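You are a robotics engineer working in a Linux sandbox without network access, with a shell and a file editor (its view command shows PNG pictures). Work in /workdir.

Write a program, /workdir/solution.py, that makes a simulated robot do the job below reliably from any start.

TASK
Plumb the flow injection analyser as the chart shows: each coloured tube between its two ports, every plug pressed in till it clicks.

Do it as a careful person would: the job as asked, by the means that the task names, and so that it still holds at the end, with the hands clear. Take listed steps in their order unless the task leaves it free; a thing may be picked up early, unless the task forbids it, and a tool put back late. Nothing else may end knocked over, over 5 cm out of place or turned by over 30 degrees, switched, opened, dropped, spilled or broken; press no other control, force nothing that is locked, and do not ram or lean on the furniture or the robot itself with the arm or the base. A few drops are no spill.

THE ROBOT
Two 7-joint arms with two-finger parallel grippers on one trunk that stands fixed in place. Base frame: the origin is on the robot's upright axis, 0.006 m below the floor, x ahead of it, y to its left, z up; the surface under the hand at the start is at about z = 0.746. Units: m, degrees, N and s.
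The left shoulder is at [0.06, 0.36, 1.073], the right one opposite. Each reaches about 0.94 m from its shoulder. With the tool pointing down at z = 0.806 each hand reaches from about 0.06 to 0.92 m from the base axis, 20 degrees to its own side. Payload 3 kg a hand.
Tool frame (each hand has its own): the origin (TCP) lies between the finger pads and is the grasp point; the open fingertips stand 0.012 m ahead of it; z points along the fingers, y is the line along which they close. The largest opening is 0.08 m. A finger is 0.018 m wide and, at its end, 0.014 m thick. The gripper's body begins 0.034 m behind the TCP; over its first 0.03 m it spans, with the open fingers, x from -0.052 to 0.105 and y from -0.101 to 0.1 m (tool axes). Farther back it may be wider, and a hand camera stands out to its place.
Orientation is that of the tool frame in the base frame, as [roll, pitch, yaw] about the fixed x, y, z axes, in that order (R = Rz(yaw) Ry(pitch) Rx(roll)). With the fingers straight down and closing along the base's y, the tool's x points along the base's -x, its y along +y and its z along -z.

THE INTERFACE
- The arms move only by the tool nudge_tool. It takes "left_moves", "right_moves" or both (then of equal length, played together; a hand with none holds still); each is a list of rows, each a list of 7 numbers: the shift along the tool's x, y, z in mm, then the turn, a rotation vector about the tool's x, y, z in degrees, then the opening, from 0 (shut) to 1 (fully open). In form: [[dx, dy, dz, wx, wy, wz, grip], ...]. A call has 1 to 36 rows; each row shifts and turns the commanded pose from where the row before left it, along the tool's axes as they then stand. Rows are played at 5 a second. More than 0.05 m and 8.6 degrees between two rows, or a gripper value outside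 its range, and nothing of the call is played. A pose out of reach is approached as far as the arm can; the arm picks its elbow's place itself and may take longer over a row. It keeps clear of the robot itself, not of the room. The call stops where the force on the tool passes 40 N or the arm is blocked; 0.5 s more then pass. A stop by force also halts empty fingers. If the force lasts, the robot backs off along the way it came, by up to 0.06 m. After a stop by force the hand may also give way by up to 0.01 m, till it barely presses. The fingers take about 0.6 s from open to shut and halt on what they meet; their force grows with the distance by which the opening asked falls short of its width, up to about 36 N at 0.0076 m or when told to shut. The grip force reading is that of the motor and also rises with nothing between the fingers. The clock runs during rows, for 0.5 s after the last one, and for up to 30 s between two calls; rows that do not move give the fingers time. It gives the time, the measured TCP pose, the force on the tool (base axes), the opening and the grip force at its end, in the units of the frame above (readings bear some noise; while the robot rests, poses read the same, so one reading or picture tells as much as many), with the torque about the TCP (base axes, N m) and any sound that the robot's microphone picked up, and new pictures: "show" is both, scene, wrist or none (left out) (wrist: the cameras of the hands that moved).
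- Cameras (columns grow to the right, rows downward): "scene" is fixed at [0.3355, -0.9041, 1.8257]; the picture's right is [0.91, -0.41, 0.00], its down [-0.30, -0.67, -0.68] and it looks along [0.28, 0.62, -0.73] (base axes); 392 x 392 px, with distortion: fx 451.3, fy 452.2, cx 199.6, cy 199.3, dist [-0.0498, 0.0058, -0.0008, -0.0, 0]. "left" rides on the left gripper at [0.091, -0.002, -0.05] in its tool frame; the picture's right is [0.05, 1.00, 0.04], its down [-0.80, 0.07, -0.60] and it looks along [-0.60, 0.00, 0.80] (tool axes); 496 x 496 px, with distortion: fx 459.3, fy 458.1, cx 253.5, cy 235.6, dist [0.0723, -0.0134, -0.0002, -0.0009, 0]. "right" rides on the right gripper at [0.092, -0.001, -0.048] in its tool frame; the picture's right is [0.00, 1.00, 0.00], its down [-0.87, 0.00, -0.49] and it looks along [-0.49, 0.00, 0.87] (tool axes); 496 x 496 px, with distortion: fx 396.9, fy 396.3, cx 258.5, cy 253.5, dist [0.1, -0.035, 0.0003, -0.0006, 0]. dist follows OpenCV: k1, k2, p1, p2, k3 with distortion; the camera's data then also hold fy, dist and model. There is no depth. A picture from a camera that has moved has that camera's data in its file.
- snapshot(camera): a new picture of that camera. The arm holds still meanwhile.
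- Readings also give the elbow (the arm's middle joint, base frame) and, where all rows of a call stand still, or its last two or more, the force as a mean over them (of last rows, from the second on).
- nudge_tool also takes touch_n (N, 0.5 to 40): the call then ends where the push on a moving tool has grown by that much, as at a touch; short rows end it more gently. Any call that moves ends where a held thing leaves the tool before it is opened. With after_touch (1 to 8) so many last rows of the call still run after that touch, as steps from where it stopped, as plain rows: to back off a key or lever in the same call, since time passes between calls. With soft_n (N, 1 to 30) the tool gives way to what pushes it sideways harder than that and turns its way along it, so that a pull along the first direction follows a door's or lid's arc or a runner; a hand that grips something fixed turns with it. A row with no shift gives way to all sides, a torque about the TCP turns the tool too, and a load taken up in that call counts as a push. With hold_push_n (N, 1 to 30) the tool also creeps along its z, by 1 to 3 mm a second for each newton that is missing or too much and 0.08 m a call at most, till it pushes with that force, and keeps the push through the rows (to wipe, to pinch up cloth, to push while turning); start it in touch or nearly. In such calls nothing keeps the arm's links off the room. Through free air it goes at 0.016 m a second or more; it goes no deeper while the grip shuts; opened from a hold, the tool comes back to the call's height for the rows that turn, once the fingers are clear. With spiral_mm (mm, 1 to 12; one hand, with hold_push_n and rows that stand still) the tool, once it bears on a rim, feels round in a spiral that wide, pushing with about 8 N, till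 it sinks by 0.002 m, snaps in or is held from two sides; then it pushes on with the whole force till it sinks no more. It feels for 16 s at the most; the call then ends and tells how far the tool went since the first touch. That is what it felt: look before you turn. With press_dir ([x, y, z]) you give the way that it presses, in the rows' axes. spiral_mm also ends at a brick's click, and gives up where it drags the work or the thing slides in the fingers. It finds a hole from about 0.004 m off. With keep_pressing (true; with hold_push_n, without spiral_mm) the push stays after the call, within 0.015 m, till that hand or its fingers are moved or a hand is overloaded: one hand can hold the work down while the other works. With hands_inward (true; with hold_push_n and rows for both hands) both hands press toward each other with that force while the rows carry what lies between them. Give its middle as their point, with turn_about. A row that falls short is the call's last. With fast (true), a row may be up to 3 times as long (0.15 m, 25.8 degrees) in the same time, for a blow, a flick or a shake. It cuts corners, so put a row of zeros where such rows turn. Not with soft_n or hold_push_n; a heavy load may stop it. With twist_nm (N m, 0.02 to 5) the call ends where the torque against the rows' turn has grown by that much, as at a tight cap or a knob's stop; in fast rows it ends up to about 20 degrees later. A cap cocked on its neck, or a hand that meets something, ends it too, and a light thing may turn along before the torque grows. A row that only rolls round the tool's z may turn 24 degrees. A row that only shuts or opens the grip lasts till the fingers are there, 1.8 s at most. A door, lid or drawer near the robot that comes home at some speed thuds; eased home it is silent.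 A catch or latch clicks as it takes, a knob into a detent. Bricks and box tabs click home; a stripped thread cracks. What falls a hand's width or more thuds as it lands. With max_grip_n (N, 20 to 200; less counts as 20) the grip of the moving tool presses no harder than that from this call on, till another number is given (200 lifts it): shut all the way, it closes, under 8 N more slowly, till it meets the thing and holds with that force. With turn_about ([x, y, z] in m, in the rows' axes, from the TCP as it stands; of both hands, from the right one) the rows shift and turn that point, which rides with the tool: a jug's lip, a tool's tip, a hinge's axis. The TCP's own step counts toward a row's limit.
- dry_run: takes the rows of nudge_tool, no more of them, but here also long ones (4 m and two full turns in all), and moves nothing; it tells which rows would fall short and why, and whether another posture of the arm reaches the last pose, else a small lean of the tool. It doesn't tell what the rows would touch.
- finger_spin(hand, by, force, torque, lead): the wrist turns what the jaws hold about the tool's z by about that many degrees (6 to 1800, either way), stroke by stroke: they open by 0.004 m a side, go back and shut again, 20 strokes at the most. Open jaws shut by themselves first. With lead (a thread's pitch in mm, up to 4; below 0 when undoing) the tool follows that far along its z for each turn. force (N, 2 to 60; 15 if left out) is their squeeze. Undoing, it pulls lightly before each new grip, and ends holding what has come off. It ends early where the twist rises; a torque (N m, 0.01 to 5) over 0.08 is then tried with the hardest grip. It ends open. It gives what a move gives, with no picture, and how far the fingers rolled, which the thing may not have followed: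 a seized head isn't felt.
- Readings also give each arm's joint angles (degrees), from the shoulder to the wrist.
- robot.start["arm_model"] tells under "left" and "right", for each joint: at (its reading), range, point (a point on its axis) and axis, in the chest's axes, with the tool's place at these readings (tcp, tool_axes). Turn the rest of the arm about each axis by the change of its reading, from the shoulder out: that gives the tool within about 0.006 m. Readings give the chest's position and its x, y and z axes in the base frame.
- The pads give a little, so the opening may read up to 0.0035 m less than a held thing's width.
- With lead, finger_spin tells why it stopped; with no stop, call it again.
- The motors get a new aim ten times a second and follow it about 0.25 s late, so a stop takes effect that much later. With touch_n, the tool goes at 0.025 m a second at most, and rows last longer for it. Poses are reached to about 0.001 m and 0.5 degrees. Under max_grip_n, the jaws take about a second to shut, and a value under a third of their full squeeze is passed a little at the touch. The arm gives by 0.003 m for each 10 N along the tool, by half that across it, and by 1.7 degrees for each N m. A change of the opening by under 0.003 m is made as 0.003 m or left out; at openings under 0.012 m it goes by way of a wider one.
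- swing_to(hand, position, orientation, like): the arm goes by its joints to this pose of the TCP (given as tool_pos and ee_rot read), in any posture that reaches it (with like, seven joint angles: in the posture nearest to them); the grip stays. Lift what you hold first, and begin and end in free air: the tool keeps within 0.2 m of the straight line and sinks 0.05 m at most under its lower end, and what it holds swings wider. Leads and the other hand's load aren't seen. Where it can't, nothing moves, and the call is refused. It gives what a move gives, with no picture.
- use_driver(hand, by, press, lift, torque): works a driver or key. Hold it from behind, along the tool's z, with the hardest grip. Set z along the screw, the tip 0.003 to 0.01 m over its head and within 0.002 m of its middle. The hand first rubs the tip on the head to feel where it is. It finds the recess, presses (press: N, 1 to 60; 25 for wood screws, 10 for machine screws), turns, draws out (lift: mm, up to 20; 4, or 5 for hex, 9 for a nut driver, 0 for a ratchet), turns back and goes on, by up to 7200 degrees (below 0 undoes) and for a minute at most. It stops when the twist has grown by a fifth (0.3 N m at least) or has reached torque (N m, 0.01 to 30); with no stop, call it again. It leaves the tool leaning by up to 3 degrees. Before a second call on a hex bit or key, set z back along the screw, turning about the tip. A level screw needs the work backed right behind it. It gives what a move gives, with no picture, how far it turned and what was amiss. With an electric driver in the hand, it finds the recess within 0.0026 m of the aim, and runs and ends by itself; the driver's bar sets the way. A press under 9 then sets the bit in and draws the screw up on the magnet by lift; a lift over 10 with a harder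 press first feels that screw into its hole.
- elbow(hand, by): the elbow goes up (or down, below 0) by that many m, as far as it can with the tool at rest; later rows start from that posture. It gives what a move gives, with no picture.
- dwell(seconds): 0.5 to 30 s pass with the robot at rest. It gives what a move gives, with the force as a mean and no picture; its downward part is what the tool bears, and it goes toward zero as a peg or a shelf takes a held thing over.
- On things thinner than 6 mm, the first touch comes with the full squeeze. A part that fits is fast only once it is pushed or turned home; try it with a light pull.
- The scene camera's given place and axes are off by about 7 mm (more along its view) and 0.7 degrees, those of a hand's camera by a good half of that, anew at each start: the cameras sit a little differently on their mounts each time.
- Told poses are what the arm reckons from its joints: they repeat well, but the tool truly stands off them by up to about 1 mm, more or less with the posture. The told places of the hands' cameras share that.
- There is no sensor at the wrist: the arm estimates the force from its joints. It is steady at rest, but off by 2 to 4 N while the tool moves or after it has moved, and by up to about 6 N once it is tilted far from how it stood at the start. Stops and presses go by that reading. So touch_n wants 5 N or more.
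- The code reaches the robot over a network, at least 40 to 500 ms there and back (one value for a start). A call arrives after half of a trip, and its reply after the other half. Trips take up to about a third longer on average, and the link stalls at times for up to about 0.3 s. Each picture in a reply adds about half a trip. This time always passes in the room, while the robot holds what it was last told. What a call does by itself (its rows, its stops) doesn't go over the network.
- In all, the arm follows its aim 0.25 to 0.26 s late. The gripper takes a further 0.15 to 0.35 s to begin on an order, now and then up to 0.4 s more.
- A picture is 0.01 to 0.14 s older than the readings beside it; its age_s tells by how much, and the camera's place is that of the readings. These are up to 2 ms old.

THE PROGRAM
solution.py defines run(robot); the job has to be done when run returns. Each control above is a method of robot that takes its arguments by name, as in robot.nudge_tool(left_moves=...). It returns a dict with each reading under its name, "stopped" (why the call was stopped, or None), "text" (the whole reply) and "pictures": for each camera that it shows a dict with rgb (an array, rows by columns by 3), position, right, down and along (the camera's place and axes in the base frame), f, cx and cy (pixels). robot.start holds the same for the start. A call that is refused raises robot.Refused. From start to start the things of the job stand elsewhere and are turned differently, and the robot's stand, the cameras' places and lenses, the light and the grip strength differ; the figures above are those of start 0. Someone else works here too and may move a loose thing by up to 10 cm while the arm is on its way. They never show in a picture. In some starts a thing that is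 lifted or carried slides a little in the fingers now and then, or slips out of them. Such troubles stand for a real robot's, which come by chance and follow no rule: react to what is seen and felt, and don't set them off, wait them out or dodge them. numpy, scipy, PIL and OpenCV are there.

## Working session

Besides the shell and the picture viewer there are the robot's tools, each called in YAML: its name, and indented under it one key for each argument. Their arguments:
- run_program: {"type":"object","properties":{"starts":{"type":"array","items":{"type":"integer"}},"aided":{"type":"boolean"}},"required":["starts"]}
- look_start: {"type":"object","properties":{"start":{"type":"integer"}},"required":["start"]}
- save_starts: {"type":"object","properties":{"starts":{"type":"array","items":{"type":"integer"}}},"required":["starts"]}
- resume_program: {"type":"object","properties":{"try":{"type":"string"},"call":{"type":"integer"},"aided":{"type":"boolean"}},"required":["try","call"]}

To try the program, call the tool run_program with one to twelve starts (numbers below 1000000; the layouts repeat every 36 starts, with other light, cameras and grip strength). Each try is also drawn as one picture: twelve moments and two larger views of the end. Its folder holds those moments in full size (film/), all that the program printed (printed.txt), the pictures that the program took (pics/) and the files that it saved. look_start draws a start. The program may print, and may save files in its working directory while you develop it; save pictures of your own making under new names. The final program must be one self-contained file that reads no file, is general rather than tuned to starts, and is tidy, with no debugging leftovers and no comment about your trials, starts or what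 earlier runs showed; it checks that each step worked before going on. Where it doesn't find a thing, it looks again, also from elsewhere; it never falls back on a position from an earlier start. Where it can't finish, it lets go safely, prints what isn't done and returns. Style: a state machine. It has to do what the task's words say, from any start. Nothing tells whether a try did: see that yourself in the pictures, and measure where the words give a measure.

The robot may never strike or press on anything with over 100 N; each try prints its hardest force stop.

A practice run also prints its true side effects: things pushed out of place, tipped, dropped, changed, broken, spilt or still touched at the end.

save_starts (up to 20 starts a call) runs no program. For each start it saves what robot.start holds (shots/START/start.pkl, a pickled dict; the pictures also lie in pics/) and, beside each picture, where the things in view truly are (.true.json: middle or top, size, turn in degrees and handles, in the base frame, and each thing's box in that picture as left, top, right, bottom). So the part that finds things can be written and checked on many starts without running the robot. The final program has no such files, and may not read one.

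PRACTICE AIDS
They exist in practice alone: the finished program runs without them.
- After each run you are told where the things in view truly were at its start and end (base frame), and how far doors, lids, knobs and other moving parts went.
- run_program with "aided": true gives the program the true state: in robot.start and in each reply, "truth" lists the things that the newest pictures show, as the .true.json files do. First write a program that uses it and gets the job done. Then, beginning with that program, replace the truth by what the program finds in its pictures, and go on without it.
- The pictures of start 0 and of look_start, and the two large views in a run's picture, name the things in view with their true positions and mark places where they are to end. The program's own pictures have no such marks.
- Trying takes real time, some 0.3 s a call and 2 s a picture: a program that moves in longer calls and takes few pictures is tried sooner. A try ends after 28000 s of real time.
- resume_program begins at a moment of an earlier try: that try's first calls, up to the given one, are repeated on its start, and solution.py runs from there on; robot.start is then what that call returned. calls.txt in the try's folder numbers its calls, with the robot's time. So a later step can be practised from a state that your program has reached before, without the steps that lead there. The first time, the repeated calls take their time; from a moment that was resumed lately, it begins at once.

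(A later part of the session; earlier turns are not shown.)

```bash
cd /workdir && cat src/i_job.py | head -380
```

```text
# ---------------------------------------------------------------- the job

IN_FINGERS = ((0.002, 0.0006, 0.002, 7, 1.5), (0.004, 0.001, 0.005, 30, 2.5))  # as gripped, and if it has slid
ON_TABLE = ((0.0015, 0.002, 0.002, 6, 6), (0.007, 0.004, 0.004, 25, 8))  # lying flat, and if it is propped up
HOVER = 0.012  # the tip's height over the port while it is looked at
SETBACKS_A_TUBE, ROUNDS, TRIES_A_STEP, TRIES_A_PORT = 12, 4, 3, 4
TIME_LIMIT = 6000.0  # seconds, after which no further tube is begun
LIGHT_PUSH, FULL_PUSH = 11.0, 31.0  # newtons
OUTWARD_GIVE = 0.29  # an arm that is pushed up also gives away from its shoulder, by this share


class Job:
    """The state machine. Each state is a method that gives the next one."""

    def __init__(self, robot):
        self.rig = Rig(robot)
        self.panel = self.planner = None
        self.palettes, self.links, self.lying, self.decoys = {}, {}, {}, []
        self.queue, self.progress = [], {}
        self.colour, self.plans, self.plan = None, {}, None
        self.holds, self.seated, self.seat = {}, [], None
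        self.setbacks, self.streaks, self.misses = [], Counter(), 0

    def run(self):
        state = self.survey
        while state is not None:
            state = self.step(state)

    def step(self, state):
        name, pops = state.__name__, self.rig.pops
        self.rig.whim = 1.5 * self.setbacks.count(name)
        try:
            following = state()
            self.streaks[name] = 0
        except Setback as setback:
            print(f"{self.colour or 'analyser'}, {name}: {setback}")
            self.setbacks.append(name)
            self.streaks[name] += 1
            following = self.take_stock
        if self.rig.pops > pops and len(self.seated) == 1 and state != self.draw_back:
            self.seated.clear()
            following = self.take_stock
        return following if following is None or len(self.setbacks) < 2 * SETBACKS_A_TUBE else self.finish

    # ------------------------------------------------------------ helpers

    def cruise(self):
        """A height at which a hanging tube passes over everything."""
        return self.rig.floor + 0.37

    def rest(self, hand):
        return Pose(np.array([0.5, 0.36 * SIDE[hand], self.cruise()]), fingers_down(-40 * SIDE[hand]))

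    def witness(self, view, colour=None, kind=Witness):
        return kind(view, self.palettes[view.hand], colour or self.colour, self.panel.scale)

    def held_plug(self, hand):
        return self.rig.pose(hand).then(self.holds[hand].grip.inverse())

    def grips(self, hand, hold):
        """Whether the jaws stand as they should with this hold."""
        if hold.kind == "tube":
            return 0.0003 < self.rig.width(hand) < 0.006
        return -0.0035 < self.rig.width(hand) - 2 * BODY_RADIUS * self.panel.scale < 0.002

    def check_grips(self):
        if not all(self.grips(hand, hold) for hand, hold in self.holds.items()):
            raise Setback("the tube has slipped")

    def measure_grip(self, hand, views, slack=0.0007):
        """Finds the plug in this hand's fingers anew."""
        self.check_grips()
        fit = locate([self.witness(view) for view in views], self.held_plug(hand), IN_FINGERS, slack)
        if fit.score < 0.3:
            raise Setback("the plug doesn't show in the fingers")
        self.holds[hand] = self.holds[hand]._replace(grip=fit.plug.inverse().then(self.rig.pose(hand)))

    def close_on(self, hand, hold):
        self.rig.jaws(hand, SHUT)
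        if not self.grips(hand, hold):
            raise Setback(f"the jaws closed to {1000 * self.rig.width(hand):.1f} mm")
        self.holds[hand] = hold

    def let_go(self, hand, opening):
        self.holds.pop(hand, None)
        self.rig.jaws(hand, opening)

    def withdraw(self, hand):
        """Opens a hand and draws it back from whatever it is near, if there is room for that."""
        rig = self.rig
        self.let_go(hand, max(rig.asked[hand], WIDE))
        pose = rig.pose(hand)
        if pose.p[2] < rig.floor + 0.15 or norm(pose.p - rig.pose(OTHER[hand]).p) < 0.25:
            with contextlib.suppress(Setback):
                rig.go(*({hand: pose.backed(back).shifted([0, aside * SIDE[hand], up])} for back, aside, up in
                         ((0.08, 0, 0), (0.05, 0.03, 0), (0, 0, 0.08), (0.03, 0, 0), (0, 0.06, 0.03))))

    def carry(self, goals, vias=None):
        """Travels with a tube that is fast at both ends, neither pulling it taut nor winding it round the fingers."""
        rig, plan = self.rig, self.plan
        tether = min(TETHER, *(hold.hang - 0.03 for hold in self.holds.values()))

        def excess(poses):
            ends = [poses[hand].then(hold.grip.inverse()).p for hand, hold in self.holds.items()]
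            ends += [self.planner.seated(port, 0).p for port in self.seated]
            wound = 0.0
            if plan.fitter in self.holds and self.holds[plan.fitter].kind == "rear":
                x, y, _ = max(poses[plan.fitter].into(ends), key=norm)
                wound = x - 0.3 * abs(y) - 0.015
            return np.array([norm(ends[0] - ends[-1]) - tether, wound])

        now = rig.stance().poses
        most = np.max([(0.0, 0.0), excess(now), excess({**now, **goals})], axis=0) + 0.006
        rig.travel(goals, vias=vias, allowed=lambda poses: all(excess(poses) < most))
        self.check_grips()

    def view_of(self, hand, target, yaw, lean, distance):
        """Takes the camera to look at a target, as near to this way as is easy; the other hand rests."""
        rig, other = self.rig, OTHER[hand]
        options = [(abs(off) / 60 + abs(more) / 20, rig.aimed(hand, target, yaw + off, lean + more, distance))
                   for off in (0, -25, 25, -50, 50, -90, 90, -135, 135, 180) for more in (0, -15, 15)]
        pose = rig.cheapest(options, lambda pose: rig.strain({hand: pose, other: self.rest(other)}))[1]
        if pose is None:
            raise Setback("no place to look from")
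        rig.asked[hand] = FULL_OPENING
        rig.travel({hand: pose, other: self.rest(other)}, rig.floor + 0.2)
        return rig.look(hand)

    def overviews(self, x, y, lean, distance):
        """Both cameras look at their own side of the table."""
        rig = self.rig
        rig.asked = dict.fromkeys(HANDS, FULL_OPENING)
        rig.travel({hand: rig.aimed(hand, [x, y * SIDE[hand], rig.floor], 0, lean, distance) for hand in HANDS})
        return [rig.look(hand) for hand in HANDS]

    def lying_plugs(self, witness, decoys=()):
        screens = [thing for name, thing in self.rig.room.items() if name not in (*HANDS, "housing")]
        return find_lying(witness, self.panel, screens, decoys)

    def note_lying(self, views):
        """Notes where the tubes that are still to be fitted lie in these views."""
        for colour in self.unfinished():
            found = max((self.lying_plugs(self.witness(view, colour), self.decoys) for view in views),
                        key=lambda fits: sum(fit.score - SURE for fit in fits))
            if found:
                self.lying[colour] = np.mean([fit.plug.backed(0.02).p for fit in found], axis=0)

    def unfinished(self):
        return [colour for colour in COLOURS if len(self.progress.get(colour, ())) < 2]

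    def free_ports(self):
        return [port for port in PORTS if not any(port in seated for seated in self.progress.values())]

    def set_panel(self, panel):
        self.panel, self.planner, self.rig.floor = panel, Planner(self.rig, panel), panel.table
        self.rig.room.update(analyser_parts(panel))

    def follow_panel(self, view):
        """The analyser is light and may slide, so its place is taken anew from this view."""
        self.set_panel(track(view, self.panel, self.free_ports()))

    # ------------------------------------------------------------ looking round

    def survey(self):
        """Finds the analyser and sets the cameras right on its ports."""
        rig = self.rig
        views = self.overviews(0.66, 0.27 - 0.03 * (len(self.setbacks) % 4), 20, 0.6)
        panel = find_panel(views, rig.floor + PANEL_HEIGHT)
        if panel is None:
            views.append(self.view_of(HANDS[len(self.setbacks) % 2], [0.66, 0.0, rig.floor], 0, 20, 0.55))
            panel = find_panel(views[-1:], rig.floor + PANEL_HEIGHT) or find_panel(views, rig.floor + PANEL_HEIGHT)
        if panel is None:
            raise Setback("the analyser doesn't show")
        for hand in HANDS:
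            for yaw, lean, distance in ((0, 15, 0.36), (-85, 40, 0.3), (-165, 15, 0.3)):
                views.append(self.view_of(hand, panel.pose.p, yaw * SIDE[hand], lean, distance))
        for _ in range(2):
            panel, fixes, miss = calibrate(views, panel)
        if miss > 0.5:
            raise Setback("the views of the ports disagree")
        for view in views:
            view.correct(fixes[view.hand])
        rig.fixes = fixes
        self.set_panel(panel)
        self.palettes = {hand: Palette([view for view in views if view.hand == hand], panel) for hand in HANDS}
        return self.study_chart

    def study_chart(self):
        """Reads which ports each tube joins, and sees what stands beside the chart."""
        for hand, aside in itertools.product(HANDS[::-1], (0.0, -0.13, 0.13)):
            target = [0.97, self.panel.pose.p[1] + aside, self.panel.table + 0.13]
            view = self.view_of(hand, target, -12 * SIDE[hand], 45, 0.62)
            chart = read_chart(view, self.palettes[hand], self.panel)
            if chart is not None:
                break
        else:
            raise Setback("the chart can't be read")
        links, pose, half = chart
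        room = self.rig.room
        room["chart"] = Body.block(pose, -half - 0.01, half + 0.01)
        known = [thing for name, thing in room.items() if name not in HANDS]
        room.update({view.hand: find_standing(view, self.panel.table, known)
                     for view in self.overviews(0.98, 0.43, 38, 0.7)})
        self.links = links
        self.queue = ROUNDS * sorted(links, key=lambda colour: np.dot(np.sum(links[colour], axis=0), [1, 0.1]))
        return self.next_tube

    def search(self):
        """Looks all over the table for the tube."""
        places = [(0.66, 0.27, 20, 0.6), (0.48, 0.2, 5, 0.5), (0.6, 0.48, 15, 0.55), (0.82, 0.22, 28, 0.55)]
        for place in np.roll(places, -len(self.setbacks), axis=0):
            self.note_lying(self.overviews(*place))
            if self.colour in self.lying:
                return self.pick
        raise Setback("the tube doesn't show anywhere")

    def inspect(self):
        """Looks whether a port that had its plug stands empty again."""
        self.colour, self.seated = None, []
        views = [self.view_of(hand, self.panel.pose.out([0, 0.05 * SIDE[hand], 0]), yaw * SIDE[hand], lean, 0.38)
                 for hand in HANDS for yaw, lean in ((0, 35), (-80, 30))]
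        for seated in self.progress.values():
            seated[:] = [port for port in seated
                         if sum(shows_empty(view, self.panel.port(port), self.panel.scale) for view in views) < 2]
        return self.next_tube if self.waiting() else self.finish

    # ------------------------------------------------------------ choosing the next step

    def waiting(self):
        return [colour for colour in self.queue if colour in self.unfinished() and self.rig.reply["time"] < TIME_LIMIT]

    def next_tube(self):
        self.setbacks, self.streaks, self.decoys, self.plan = [], Counter(), [], None
        if not self.waiting():
            return self.inspect
        self.colour = self.waiting()[0]
        self.queue.remove(self.colour)
        self.seated = self.progress.setdefault(self.colour, [])
        self.plans = {hand: self.planner.link(hand, self.links[self.colour]) for hand in HANDS}
        if all(plan.seats is None for plan in self.plans.values()):
            print(f"{self.colour}: its ports are out of reach")
            return self.next_tube
        return self.choose

    def rear_slant(self, hold, plan):
        """The slant, as near to the planned one as can be, at which the fitter gets at a plug held like this."""
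        offered = slant_of(hold.grip)
        return float(np.clip(plan.seats[len(self.seated)].slant, offered - 42, offered - 5))

    def can_offer(self, hand, hold, plan):
        """Whether this hold lets the plan's fitter take the plug from behind."""
        off = abs(self.rear_slant(hold, plan) - plan.seats[len(self.seated)].slant)
        return hand == plan.helper and hold.kind == "front" and off < (20 if self.seated else 2.5)

    def best_plan(self, hand, hold):
        """The plan with the least cost, counting how often the tube would have to change hands."""
        def cost(plan):
            if plan.seats is None or self.can_offer(hand, hold, plan):
                return plan.cost
            return plan.cost + (1.5 if hand == plan.fitter else 3.0)

        plan = min(self.plans.values(), key=cost)
        return plan._replace(cost=cost(plan))

    def choose(self):
        """The next step, from what is seated and what the hands hold."""
        self.check_grips()
        if len(self.seated) == 2:
            return self.next_tube
        if len(self.setbacks) >= SETBACKS_A_TUBE:
            return self.put_down if self.holds else self.next_tube
        if not self.holds:
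            return self.unplug if self.seated else self.pick if self.colour in self.lying else self.search
        hand, hold = next(iter(self.holds.items()))
        if self.plan is None:
            self.plan = self.best_plan(hand, hold)
        ready = hand == self.plan.fitter and hold.kind == "rear"
        if len(self.holds) == 2:
            return self.bring_first if ready else self.change_hands
        if self.can_offer(hand, hold, self.plan):
            return self.hand_over
        if self.seated:
            return self.bring_second if ready else self.put_down
        return self.catch

    def take_stock(self):
        """After a setback: feels what the hands still hold. A step that keeps failing gets a fresh grip."""
        rig = self.rig
        rig.call("dwell", seconds=1.0)
        for hand in sorted(HANDS, key=rig.width):
            if hand in self.holds and self.grips(hand, self.holds[hand]):
                continue
            if list(self.holds) == [hand] and self.grips(hand, self.holds[hand]._replace(kind="tube")):
                self.holds[hand] = self.holds[hand]._replace(kind="tube")
            else:
                self.withdraw(hand)
        if not self.links:
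            return self.survey if self.panel is None else self.study_chart
        if self.colour is None:
            return self.inspect
        lowest = min((rig.pose(hand).p[2] for hand in self.holds), default=np.inf)
        if lowest < self.panel.z + 0.12 and not self.seated:
            with contextlib.suppress(Setback):
                rig.go({hand: rig.pose(hand).shifted(0.12 * UP) for hand in HANDS})
        if self.holds and max(self.streaks.values()) >= TRIES_A_STEP:
            self.streaks.clear()
            return self.put_down
        return self.choose

    # ------------------------------------------------------------ taking a tube up

    def grasps(self, witness, plugs):
        """Ways to take the lying tube, each as (cost, (what is gripped, hold))."""
        scale = self.panel.scale
        for plug in plugs:
            plug = levelled(plug)
            for slant, skew in itertools.product((10, 5, 0), (0, -15, 15)):
                hold = Hold("front", front_grip(slant, scale), TUBE_LENGTH)
                yield (10 - slant) / 15 + abs(skew) / 25, (plug.turned(EX, skew), hold)
            places = [(0.8, plug, "body", 0.006, TUBE_LENGTH)]
            places += [(2.5 + count / 25, place, "tube", 0.01, TUBE_LENGTH - 0.005 * (count + 2))
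                       for count, place in enumerate(trace_tube(witness, plug, 0.1))][3::2]
            for (cost, place, kind, depth, hang), slant, way, skew in itertools.product(
                    places, (0, 10, -15, 20, -30, -42), (0, 180), (0, -18, 18, -36, 36)):
                grip = Pose(np.zeros(3), turn(EX, way)).then(cross_grip(0.0, slant, depth))
                cost += (slant / 25) ** 2 + way / 360 + (skew / 22) ** (2 if kind == "tube" else 4)
                yield cost, (place.turned(EX, skew), Hold(kind, grip, hang))

    def landing(self, place, hold):
        """The tool's pose for a grasp, with the fingertips just on what the thing lies on."""
        tool = place.then(hold.grip)
        ground = max(self.panel.z if self.panel.covers(place.p) else self.panel.table, place.p[2] - 0.014)
        lowest = tool.out([[-0.009, 0, FINGERTIP], [0.009, 0, FINGERTIP]])[:, 2].min()
        return tool.backed((lowest - ground) / tool.R[2, 2])

    def pick(self):
        """Takes the tube off the table, by the front of a plug if that can be done."""
        rig, place = self.rig, self.lying.pop(self.colour)
        hand = "left" if place[1] > 0 else "right"
        outward = bearing(place - rig.chains[hand].points[0])
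        far = self.witness(self.view_of(hand, place, outward - 100 * SIDE[hand], 18, 0.32))
        plugs = [fit.plug for fit in self.lying_plugs(far)]
        if not plugs:
            self.decoys = [*self.decoys[-2:], place]
            raise Setback("the tube isn't where it seemed to lie")
        self.lying[self.colour] = plugs[0].backed(0.02).p
        clutter = np.max([self.palettes[hand].likeness(far.rgb, colour, 0.65 * np.median(far.rgb))
                          for colour in COLOURS], axis=0)
        soles = np.array([[(x, y * way, 7) for x in range(-9, 10, 3) for y in range(11, 29, 3)]
                          for way in (-1, 1)]) / 1000

        def strain(option):
            tool = self.landing(*option)
            return 12 * far.view.sample(tool.out(soles), clutter).mean() + rig.strain({hand: tool}, 0.025)

        options = [(cost + self.best_plan(hand, grasp[1]).cost, grasp) for cost, grasp in self.grasps(far, plugs)]
        grasp = rig.cheapest(options, strain)[1]
        if grasp is None:
            raise Setback("the tube can't be reached")
        place, hold = grasp
        rig.asked[hand] = 0.025
        rig.travel({hand: self.landing(place, hold).shifted(0.045 * UP)}, rig.floor + 0.19)
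        near = self.witness(rig.look(hand))
        plug = min(plugs, key=lambda plug: norm(plug.p - place.p))
        if hold.kind == "tube":
            across = place.out(np.outer(np.linspace(-0.005, 0.005, 11), EY))
            there = near.view.sample(across[None], near.image)[..., 0].max() > 0.4
        else:
            fit = locate([near, far], plug, ON_TABLE, 0.0007)
            there = fit.scores[0] > SURE
            place, plug = levelled(fit.plug).then(levelled(plug).inverse().then(place)), fit.plug
        if not there:
            raise Setback("the tube has been moved")
        tool = self.landing(place, hold)
        rig.move(hand, tool.shifted(0.004 * UP))
        if rig.shift(hand, tool.p - 0.003 * UP - rig.pose(hand).p, CREEP, touch_n=6):
            rig.shift(hand, 0.0003 * UP, CREEP)
        if hold.kind != "tube":
            place = place.turned(EY, np.degrees(np.arcsin(plug.R[2, 2])))
            grip = place.inverse().then(rig.pose(hand))
```

```bash
cd /workdir && cat src/i_job.py | tail -n +381
```

```text
            hold = hold._replace(grip=Pose(grip.p * [1, 0, 1], grip.R))
        self.close_on(hand, hold)
        self.plan = None
        del self.lying[self.colour]
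        rig.move(hand, tool.shifted(0.02 * UP))
        over = Pose(np.mean([plug.p for plug in plugs], axis=0) - 0.04 * heading(outward), tool.R)
        stops = rig.chains[hand].way(over.at_height(rig.floor + 0.25), self.rest(hand), np.linspace(0, 1, 9))
        rig.travel(rig.cheapest(enumerate({hand: stop} for stop in stops), rig.strain)[1])
        return self.choose

    # ------------------------------------------------------------ from hand to hand

    def catch(self):
        """The free hand takes the hanging plug by its front; a tube that has kept a bend is turned to suit."""
        rig = self.rig
        (holder, hold), = self.holds.items()
        catcher, side = OTHER[holder], SIDE[holder]
        toward_camera = outlet(hold)[0] > 0
        R = fingers_down(50 * side, -20) if toward_camera else fingers_down(-90 * side, -5)
        top = Pose(self.planner.clearing + [0.02, 0.0, 0.11], R)
        under = top.out([0.04 if toward_camera else -0.03, 0, 0]) - hold.hang * UP
        slant = SPREAD_APART + (max(self.plan.seats[int(hold.kind == "rear")].slant, 0)
                                if catcher == self.plan.helper else 0)
        grip = front_grip(slant, self.panel.scale)
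        aside, ready = (Pose(under, fingers_down(yaw * side)).then(grip) for yaw in (115, 85))
        rig.asked[catcher] = 0.04
        rig.travel({holder: top, catcher: aside.backed(0.13)}, self.cruise() - 0.08)
        witnesses = [self.witness(rig.look(catcher), kind=AirWitness)]
        rig.travel({catcher: ready.backed(0.12)})
        witnesses.insert(0, self.witness(rig.look(catcher), kind=AirWitness))
        fit = find_hanging(witnesses, top.p)
        if fit is None:
            raise Setback("no plug hangs from the hand")
        plug, skew, poses = self.plan_catch(holder, fit.plug, ready, grip)
        rig.travel({**poses, catcher: poses[catcher].backed(0.1)})
        plug = self.sight_hanging(catcher, poses[catcher].backed(0.04), plug)
        rig.move(catcher, plug.turned(EX, skew).then(grip))
        self.close_on(catcher, Hold("front", grip, TUBE_LENGTH))
        return self.choose

    def plan_catch(self, holder, hanging, ready, grip):
        """Where the holder best brings the hanging plug, the grip's skew, and both hands' poses then."""
        rig, catcher, top = self.rig, OTHER[holder], self.rig.pose(holder)
        easy = heading(100 * SIDE[holder]) + (ready.R[2, 2] - 0.5) * UP
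        options = []
        for spin, roll, part in itertools.product(range(-180, 180, 30), range(-90, 91, 15), (0, 1)):
            motion = Pose(top.p, turn(UP, spin)).then(Pose(-top.p, np.eye(3)))
            motion = motion.shifted(part * (ready.p + 0.02 * UP - motion.out(hanging.p)))
            plug = motion.then(hanging)
            plug = Pose(plug.p, frame(plug.R[:, 2], -ready.R[:, 2])).turned(UP, roll)
            for skew in (0, -12, 12):
                tool = plug.turned(EX, skew).then(grip)
                cost = abs(spin) / 50 + abs(skew) / 30 + part / 2 + norm(ready.step_to(tool)[3:]) / 40
                if tool.R[2, 2] < ready.R[2, 2] + 0.15 and angle_between(tool.R[:, 2], easy) < 50:
                    options.append((cost, (plug, skew, {holder: motion.then(top), catcher: tool})))
        best = rig.cheapest(options, lambda option: max(
            rig.strain({**option[2], catcher: option[2][catcher].backed(back)}) for back in (0.0, 0.1)))[1]
        if best is None:
            raise Setback("the hanging plug can't be reached")
        return best

    def sight_hanging(self, hand, near, guess):
        """The hanging plug's pose, seen from beside this pose and from it; the views agree once it hangs still."""
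        for _ in range(3):
            witnesses = []
            for asides in ((0.045, -0.045, 0.0), (0.0,)):
                self.rig.go(*({hand: near.shifted(aside * SIDE[hand] * near.R[:, 1])} for aside in asides))
                witnesses.insert(0, self.witness(self.rig.look(hand), kind=AirWitness))
            fit = fit_plug(witnesses, guess, SWUNG, 4)
            if fit.scores[0] > SURE and min(fit.scores) > max(fit.scores) - 0.3:
                return sharpen(witnesses, fit.plug, 0.0007)
        raise Setback("the hanging plug has swung away")

    def side_by_side(self, holder, wanted):
        """Stops that bring the hand that caught the lower plug round to these poses, shifted into the clearing."""
        rig, catcher = self.rig, OTHER[holder]
        place = self.planner.clearing - 0.04 * UP - 0.06 * SIDE[holder] * EY
        goals = {hand: pose.shifted(place - wanted[catcher].p) for hand, pose in wanted.items()}
        drop = rig.pose(holder).p[2] - rig.pose(catcher).p[2]
        if drop < 0.08:
            return [rig.stance().poses, goals]
        halfway = {hand: rig.chains[hand].way(rig.pose(hand), pose, 0.5)[0] for hand, pose in goals.items()}
        aside = unit((wanted[catcher].p - wanted[holder].p) * [1, 1, 0]) - 0.5 * UP
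        halfway[catcher] = Pose(halfway[holder].p + min(0.62 * self.holds[holder].hang, 0.12) * aside,
                                halfway[catcher].R)
        return [halfway, goals]

    def change_hands(self):
        """The hand that caught the lower plug lifts it, and the first hand lets its end down."""
        rig = self.rig
        (holder, hold), (catcher, _) = self.holds.items()
        side, options = SIDE[holder], []
        apart, rise = (np.interp(hold.hang, (0.1, 0.2), ends) for ends in ((0.075, 0.115), (-0.025, 0.04)))
        for spin, lower in itertools.product(range(-150, 151, 30), (0.0, 0.025)):
            wanted = {holder: Pose(np.zeros(3), turn(UP, spin) @ rig.pose(holder).R),
                      catcher: Pose(np.array([0.0, -apart * side, rise - lower]), fingers_down(75 * side, 60))}
            astray = angle_between(wanted[holder].out(outlet(hold)), -side * EY)
            options.append((abs(spin) / 80 + (astray / 60) ** 2 + 20 * lower, self.side_by_side(holder, wanted)))
        stops = rig.cheapest(options, lambda stops: rig.strain(stops[-1], 0.04))[1]
        if stops is None:
            raise Setback("the hands can't stand side by side")
        self.carry(stops[-1], stops[:-1])
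        self.let_go(holder, 0.04)
        rig.travel({holder: rig.pose(holder).shifted([0, 0.1 * side, 0.07]),
                    catcher: rig.pose(catcher).at_height(self.cruise())})
        return self.choose

    def hand_over(self):
        """The helper offers its plug, and the fitter takes it from behind."""
        rig, plan = self.rig, self.plan
        fitter, helper = plan.fitter, plan.helper
        slant = self.rear_slant(self.holds[helper], plan)
        meeting = self.planner.meeting(fitter, self.holds[helper].grip, slant, *self.seated)[1]
        if meeting is None:
            raise Setback("the hands can't meet")
        plug, offering = meeting
        grip = rear_grip(slant)
        rig.asked[fitter] = WIDE
        goals = {fitter: plug.then(grip).backed(RUN_UP), helper: offering}
        if self.seated:
            self.carry(goals)
        else:
            rig.travel(goals, self.cruise())
        far = rig.look(fitter)
        tool = self.sight_offered([far], plug).then(grip)
        # Coming in from above, the palm lays the tube down on the side away from the camera.
        rig.go(*({fitter: tool.backed(0.1).shifted(above * tool.R[:, 0])} for above in (0.08, 0.05, 0.025, 0.0)))
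        rig.go(*({fitter: tool.backed(back)} for back in (0.025, 0.04, 0.06)), pace=0.012)
        tool = self.sight_offered([rig.look(fitter), far], plug).then(grip)
        *aside, behind = tool.into(rig.pose(fitter).p)
        if norm(aside) > -0.15 * behind:
            rig.move(fitter, tool.backed(-0.8 * behind))
        rig.go(*({fitter: tool.backed(short)} for short in np.arange(0, 0.006, 0.0007)), pace=SLOW)
        self.close_on(fitter, Hold("rear", grip.backed(-tool.into(rig.pose(fitter).p)[2]), 0.18))
        self.let_go(helper, WIDE)
        rig.move(helper, rig.pose(helper).backed(0.03).shifted(0.03 * plug.R[:, 2]), STEADY)
        return self.choose

    def sight_offered(self, views, planned):
        """The offered plug's pose, if it is near enough to the planned one."""
        self.measure_grip(self.plan.helper, views)
        held = self.held_plug(self.plan.helper)
        if angle_between(held.R[:, 2], planned.R[:, 2]) > 12:
            raise Setback("the plug has turned in the fingers")
        return Pose(held.p, frame(held.R[:, 2], planned.R[:, 0]))

    # ------------------------------------------------------------ at the ports

    def pressing(self, seat):
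        """The fitter's pose when the plug, as it lies in the fingers, is home."""
        return self.planner.seated(seat.port, seat.yaw).then(self.holds[self.plan.fitter].grip)

    def over_port(self, height):
        """The fitter's pose that holds its plug upright with the tip this high over its port."""
        return self.pressing(self.seat).shifted((height + TIP_LENGTH * self.panel.scale) * UP)

    def tip_to_port(self):
        tip = self.held_plug(self.plan.fitter).backed(-(BODY_HALF + TIP_LENGTH) * self.panel.scale)
        return self.panel.port(self.seat.port) - tip.p

    def take_seat(self, helping):
        """Fixes how the fitter stands over its next port; gives what `helping` finds for the helper then."""
        rig, fitter, planned = self.rig, self.plan.fitter, self.plan.seats[len(self.seated)]
        found = {}

        def strain(seat):
            cost = rig.strain({fitter: self.pressing(seat)})
            if cost < np.inf:
                more, found[seat] = helping(self.pressing(seat))
                cost += max(more - 1.0, 0.0)
            return cost

        options = [(abs(off) / 40, planned._replace(yaw=planned.yaw + off)) for off in range(-60, 61, 15)]
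        self.seat = rig.cheapest(options, strain)[1]
        if self.seat is None:
            raise Setback("the port can't be reached with this grip")
        return found[self.seat]

    def come_down(self, helper_pose):
        """From high over the port, both hands go down to where the port now is."""
        rig, plan = self.rig, self.plan
        was = self.panel.port(self.seat.port)
        self.follow_panel(rig.look(plan.fitter))
        moved = self.panel.port(self.seat.port) - was
        if norm(moved) > 0.015:
            return self.choose
        self.carry({plan.fitter: self.over_port(0.05), plan.helper: helper_pose.shifted(moved + 0.038 * UP)})
        rig.go({plan.fitter: self.over_port(HOVER), plan.helper: helper_pose.shifted(moved)}, pace=SLOW)
        return self.line_up

    def bring_first(self):
        """Both hands carry the tube to its first port."""
        plan = self.plan
        first, second = plan.seats
        _, waiting = self.take_seat(functools.partial(
            self.planner.meeting, plan.fitter, self.holds[plan.helper].grip, second.slant, first.port))
        high = {plan.fitter: self.over_port(HOVER + 0.12), plan.helper: waiting.shifted(0.12 * UP)}
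        self.carry(high, self.side_by_side(plan.fitter, high))
        return self.come_down(waiting)

    def bring_second(self):
        """The fitter carries the free plug round the seated one to its port, and the helper goes to watch."""
        rig, plan = self.rig, self.plan
        watching = self.take_seat(functools.partial(self.planner.lookout, plan.fitter))
        first, second = self.panel.port(self.seated[0]), self.panel.port(self.seat.port)
        rise = np.sqrt(max(TETHER ** 2 - norm(second - first) ** 2, 0))
        high = self.over_port(np.clip(rise, 0.05, 0.11))
        aside = watching.shifted([0, -0.08 * SIDE[plan.fitter], 0.06])
        chain, start = rig.chains[plan.fitter], rig.pose(plan.fitter)
        parts = np.linspace(0, 1, int(abs(chain.yaw(high) - chain.yaw(start)) / 80) + 3)[1:-1]
        orbit = [Pose(first - 0.04 * heading(chain.yaw(pose)) + 0.14 * UP, pose.R)
                 for pose in chain.way(start, high, parts)]
        self.carry({plan.fitter: high, plan.helper: aside}, [{plan.fitter: pose, plan.helper: aside} for pose in orbit])
        return self.come_down(watching)

    def line_up(self):
        """Both cameras see the plug and the ports together; the plug is set upright at its port's mouth."""
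        rig, plan = self.rig, self.plan
        views = [rig.look(plan.fitter), rig.look(plan.helper)]
        for view in views[::-1]:
            self.follow_panel(view)
        place = self.panel.port(self.seat.port)
        ports = sorted(self.free_ports(), key=lambda port: norm(self.panel.port(port) - place))
        anchored = [anchor(view, self.panel, ports) for view in views]
        self.measure_grip(plan.fitter, views, 0.0003 if all(anchored) else 0.0007)
        rig.move(plan.fitter, self.over_port(0.006), 0.003)
        for gain in (0.7, 0.5, 0.4, 0.4, 0.3):
            rig.shift(plan.fitter, self.tip_to_port() * [gain, gain, 0] - CREEP * UP, SLOW)
        return self.press

    def press(self):
        """Presses straight down till the plug clicks, or gives up if its tip stands on the rim."""
        rig, hand = self.rig, self.plan.fitter
        clicks = rig.clicks
        if self.misses >= 2:
            rig.shift(hand, -0.005 * UP, CREEP, touch_n=6)
            down = -UP @ rig.pose(hand).R
            rig.play({hand: [np.zeros(6)] * 3}, hold_push_n=9, spiral_mm=self.misses, press_dir=down.tolist())
        start = aim = rig.pose(hand).p
        inward = unit((rig.chains[hand].points[0] - start) * [1, 1, 0])
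        for _ in range(20):
            entered = self.tip_to_port()[2] > 0.0012
            if rig.clicks > clicks or rig.force(hand)[2] > (FULL_PUSH if entered else LIGHT_PUSH + 3 * self.misses):
                break
            give = rig.pose(hand).p[2] - aim[2]
            step = 0.001 if give < 0.001 else 0.0025
            ahead = start + inward * OUTWARD_GIVE * (give + 0.5 * step) * (give >= 0.001)
            ahead[2] = aim[2] - step
            aim = rig.pose(hand).p if rig.shift(hand, ahead - aim, 0.0013) else ahead
        rig.shift(hand, np.append(start[:2], rig.pose(hand).p[2]) - aim, 0.003)
        return self.release if rig.clicks > clicks else self.draw_back

    def draw_back(self):
        """No click came: the plug is lifted off its port for another try."""
        rig, hand = self.rig, self.plan.fitter
        rig.shift(hand, 0.025 * UP, 0.003)
        self.misses = (self.misses + 1) % TRIES_A_PORT
        if not self.misses:
            raise Setback("the plug doesn't go in")
        rig.move(hand, self.over_port(HOVER))
        return self.line_up

    def release(self):
        rig, hand = self.rig, self.plan.fitter
        self.seated.append(self.seat.port)
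        self.misses = 0
        self.let_go(hand, AJAR)
        rig.shift(hand, 0.024 * UP, SLOW)
        rig.jaws(hand, 0.04)
        rig.go(*({hand: rig.pose(hand).shifted(lift * UP)} for lift in (0.11, 0.07, 0.03, 0.0)))
        return self.choose

    # ------------------------------------------------------------ going back a step, and the end

    def unplug(self):
        """The tube's other end is loose, so the seated plug is drawn out to begin anew with it in hand."""
        self.plan = self.plan or min(self.plans.values(), key=lambda plan: plan.cost)
        rig, hand, port = self.rig, self.plan.fitter, self.seated[0]
        witness = self.witness(self.view_of(hand, self.panel.port(port), 0, 5, 0.3))
        self.follow_panel(witness.view)
        yaws = range(0, 360, 15)
        rays = np.array([[radius * heading(yaw) + (0.03 + radius) * UP for radius in (0.012, 0.016, 0.02)]
                         for yaw in yaws])
        tube = witness.view.sample(self.panel.port(port) + rays, witness.image)[..., 0].mean(1)
        facing = yaws[tube.argmax()]
        seat = min((self.planner.seat(hand, port, facing + way) for way in (0, 180)), key=lambda pair: pair[0])[1]
        if seat is None:
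            raise Setback("the seated plug can't be reached")
        grip = rear_grip(seat.slant)
        tool = self.planner.seated(port, seat.yaw).then(grip)
        rig.asked[hand] = 0.026
        rig.travel({hand: tool.shifted(0.1 * UP)}, rig.floor + 0.2)
        rig.move(hand, tool.shifted(0.02 * UP))
        rig.shift(hand, tool.p - rig.pose(hand).p, 0.002, touch_n=12)
        if self.setbacks.count("unplug") > 1:
            self.seated.clear()
        self.close_on(hand, Hold("rear" if abs(wrap(seat.yaw - facing)) < 50 else "body", grip, 0.18))
        self.seated.clear()
        rig.shift(hand, 0.03 * UP, 0.003)
        rig.move(hand, tool.shifted(0.12 * UP), STEADY)
        return self.choose

    def put_down(self):
        """Lays the held end down: on a free part of the table, or close by if the other end is seated."""
        rig = self.rig
        if len(self.holds) == 2:
            return self.change_hands
        hand, = self.holds
        if self.seated:
            with contextlib.suppress(Setback):
                rig.go(*({hand: rig.pose(hand).at_height(self.panel.z + height)} for height in (0.05, 0.07, 0.1)),
                       pace=SLOW)
        else:
            taken = np.array([*self.lying.values(), *map(self.panel.port, PORTS)])
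            spots = level_grid((0.54, 0.72), (0.2, 0.45), rig.floor + 0.04, 0.04).reshape(-1, 3) * [1, SIDE[hand], 1]
            spot = Pose(spots[cdist(spots, taken).min(1).argmax()], fingers_down(-90 * SIDE[hand]))
            along = 0.08 * SIDE[hand] * EY
            rig.travel({hand: spot.shifted(0.23 * UP - along), OTHER[hand]: self.rest(OTHER[hand])}, self.cruise())
            rig.move(hand, spot.shifted(along), STEADY)
            self.lying[self.colour] = spot.p - 0.035 * UP
        self.withdraw(hand)
        return self.choose

    def finish(self):
        """Lets go, takes the hands clear and tells what is left undone."""
        rig = self.rig
        with contextlib.suppress(Setback):
            if len(self.holds) == 2:
                self.withdraw(self.plan.helper)
            if self.holds:
                self.put_down()
        for hand in HANDS:
            with contextlib.suppress(Setback):
                self.withdraw(hand)
        with contextlib.suppress(Setback):
            rig.travel({hand: self.rest(hand) for hand in HANDS}, rig.floor + 0.25)
        missing = self.unfinished()
        print("not plumbed: " + ", ".join(missing) if missing else "all tubes are plumbed")


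def run(robot):
    Job(robot).run()
```

View /workdir/runs/015_start16/film.png

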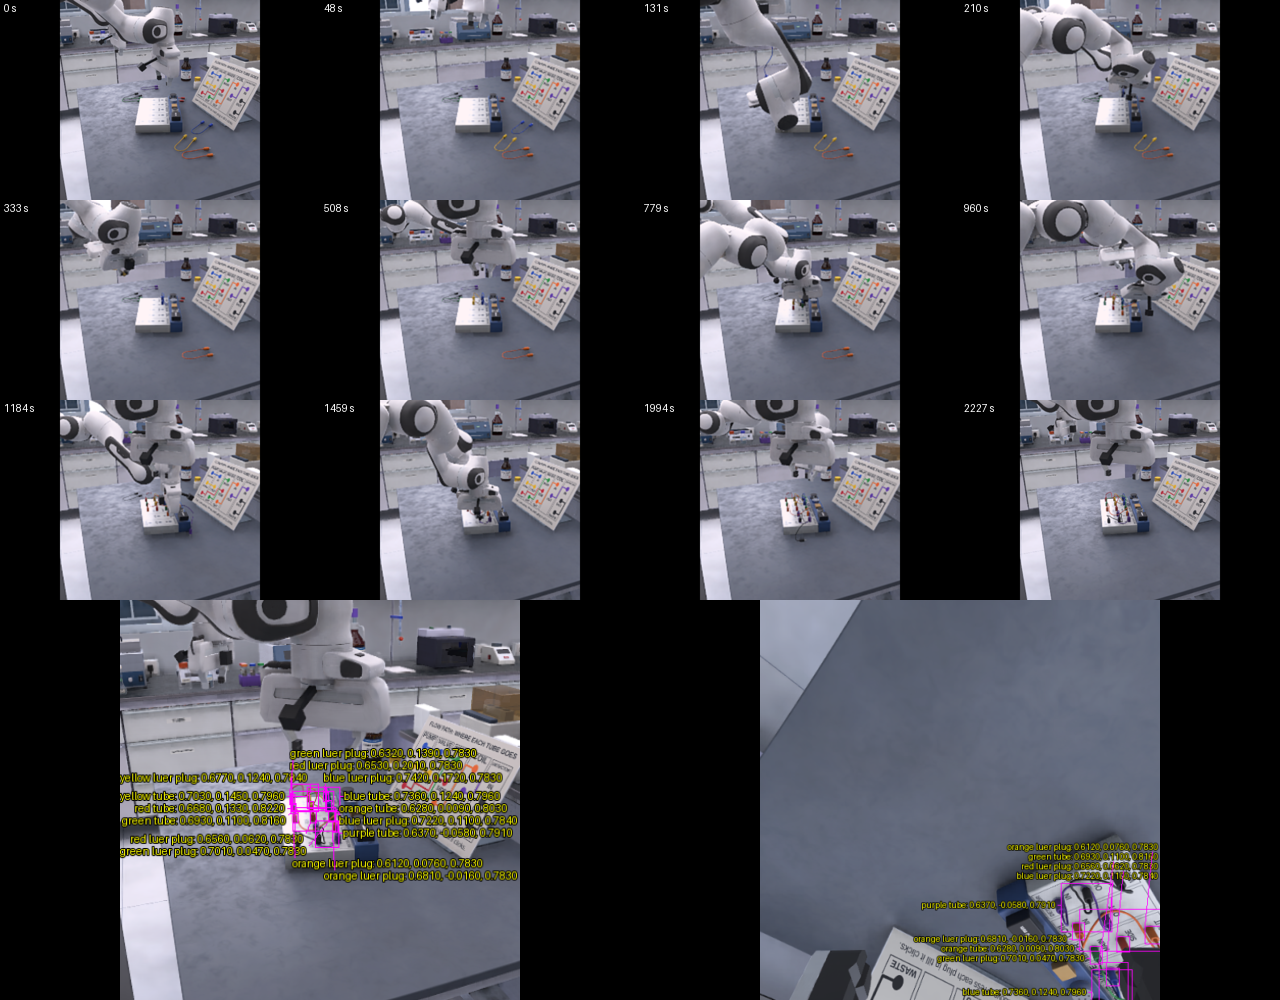

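```bash
cd /workdir && for s in 8 9 10 11 12 13 14 16; do echo == $s; cat runs/015_start$s/printed.txt | cut -c1-300; done
```

```text
== 8
all tubes are plumbed (1 setbacks)
== 9
all tubes are plumbed (3 setbacks)
== 10
all tubes are plumbed (1 setbacks)
== 11
all tubes are plumbed (1 setbacks)
== 12
all tubes are plumbed (1 setbacks)
== 13
all tubes are plumbed (3 setbacks)
== 14
all tubes are plumbed (1 setbacks)
== 16
all tubes are plumbed (16 setbacks)
```

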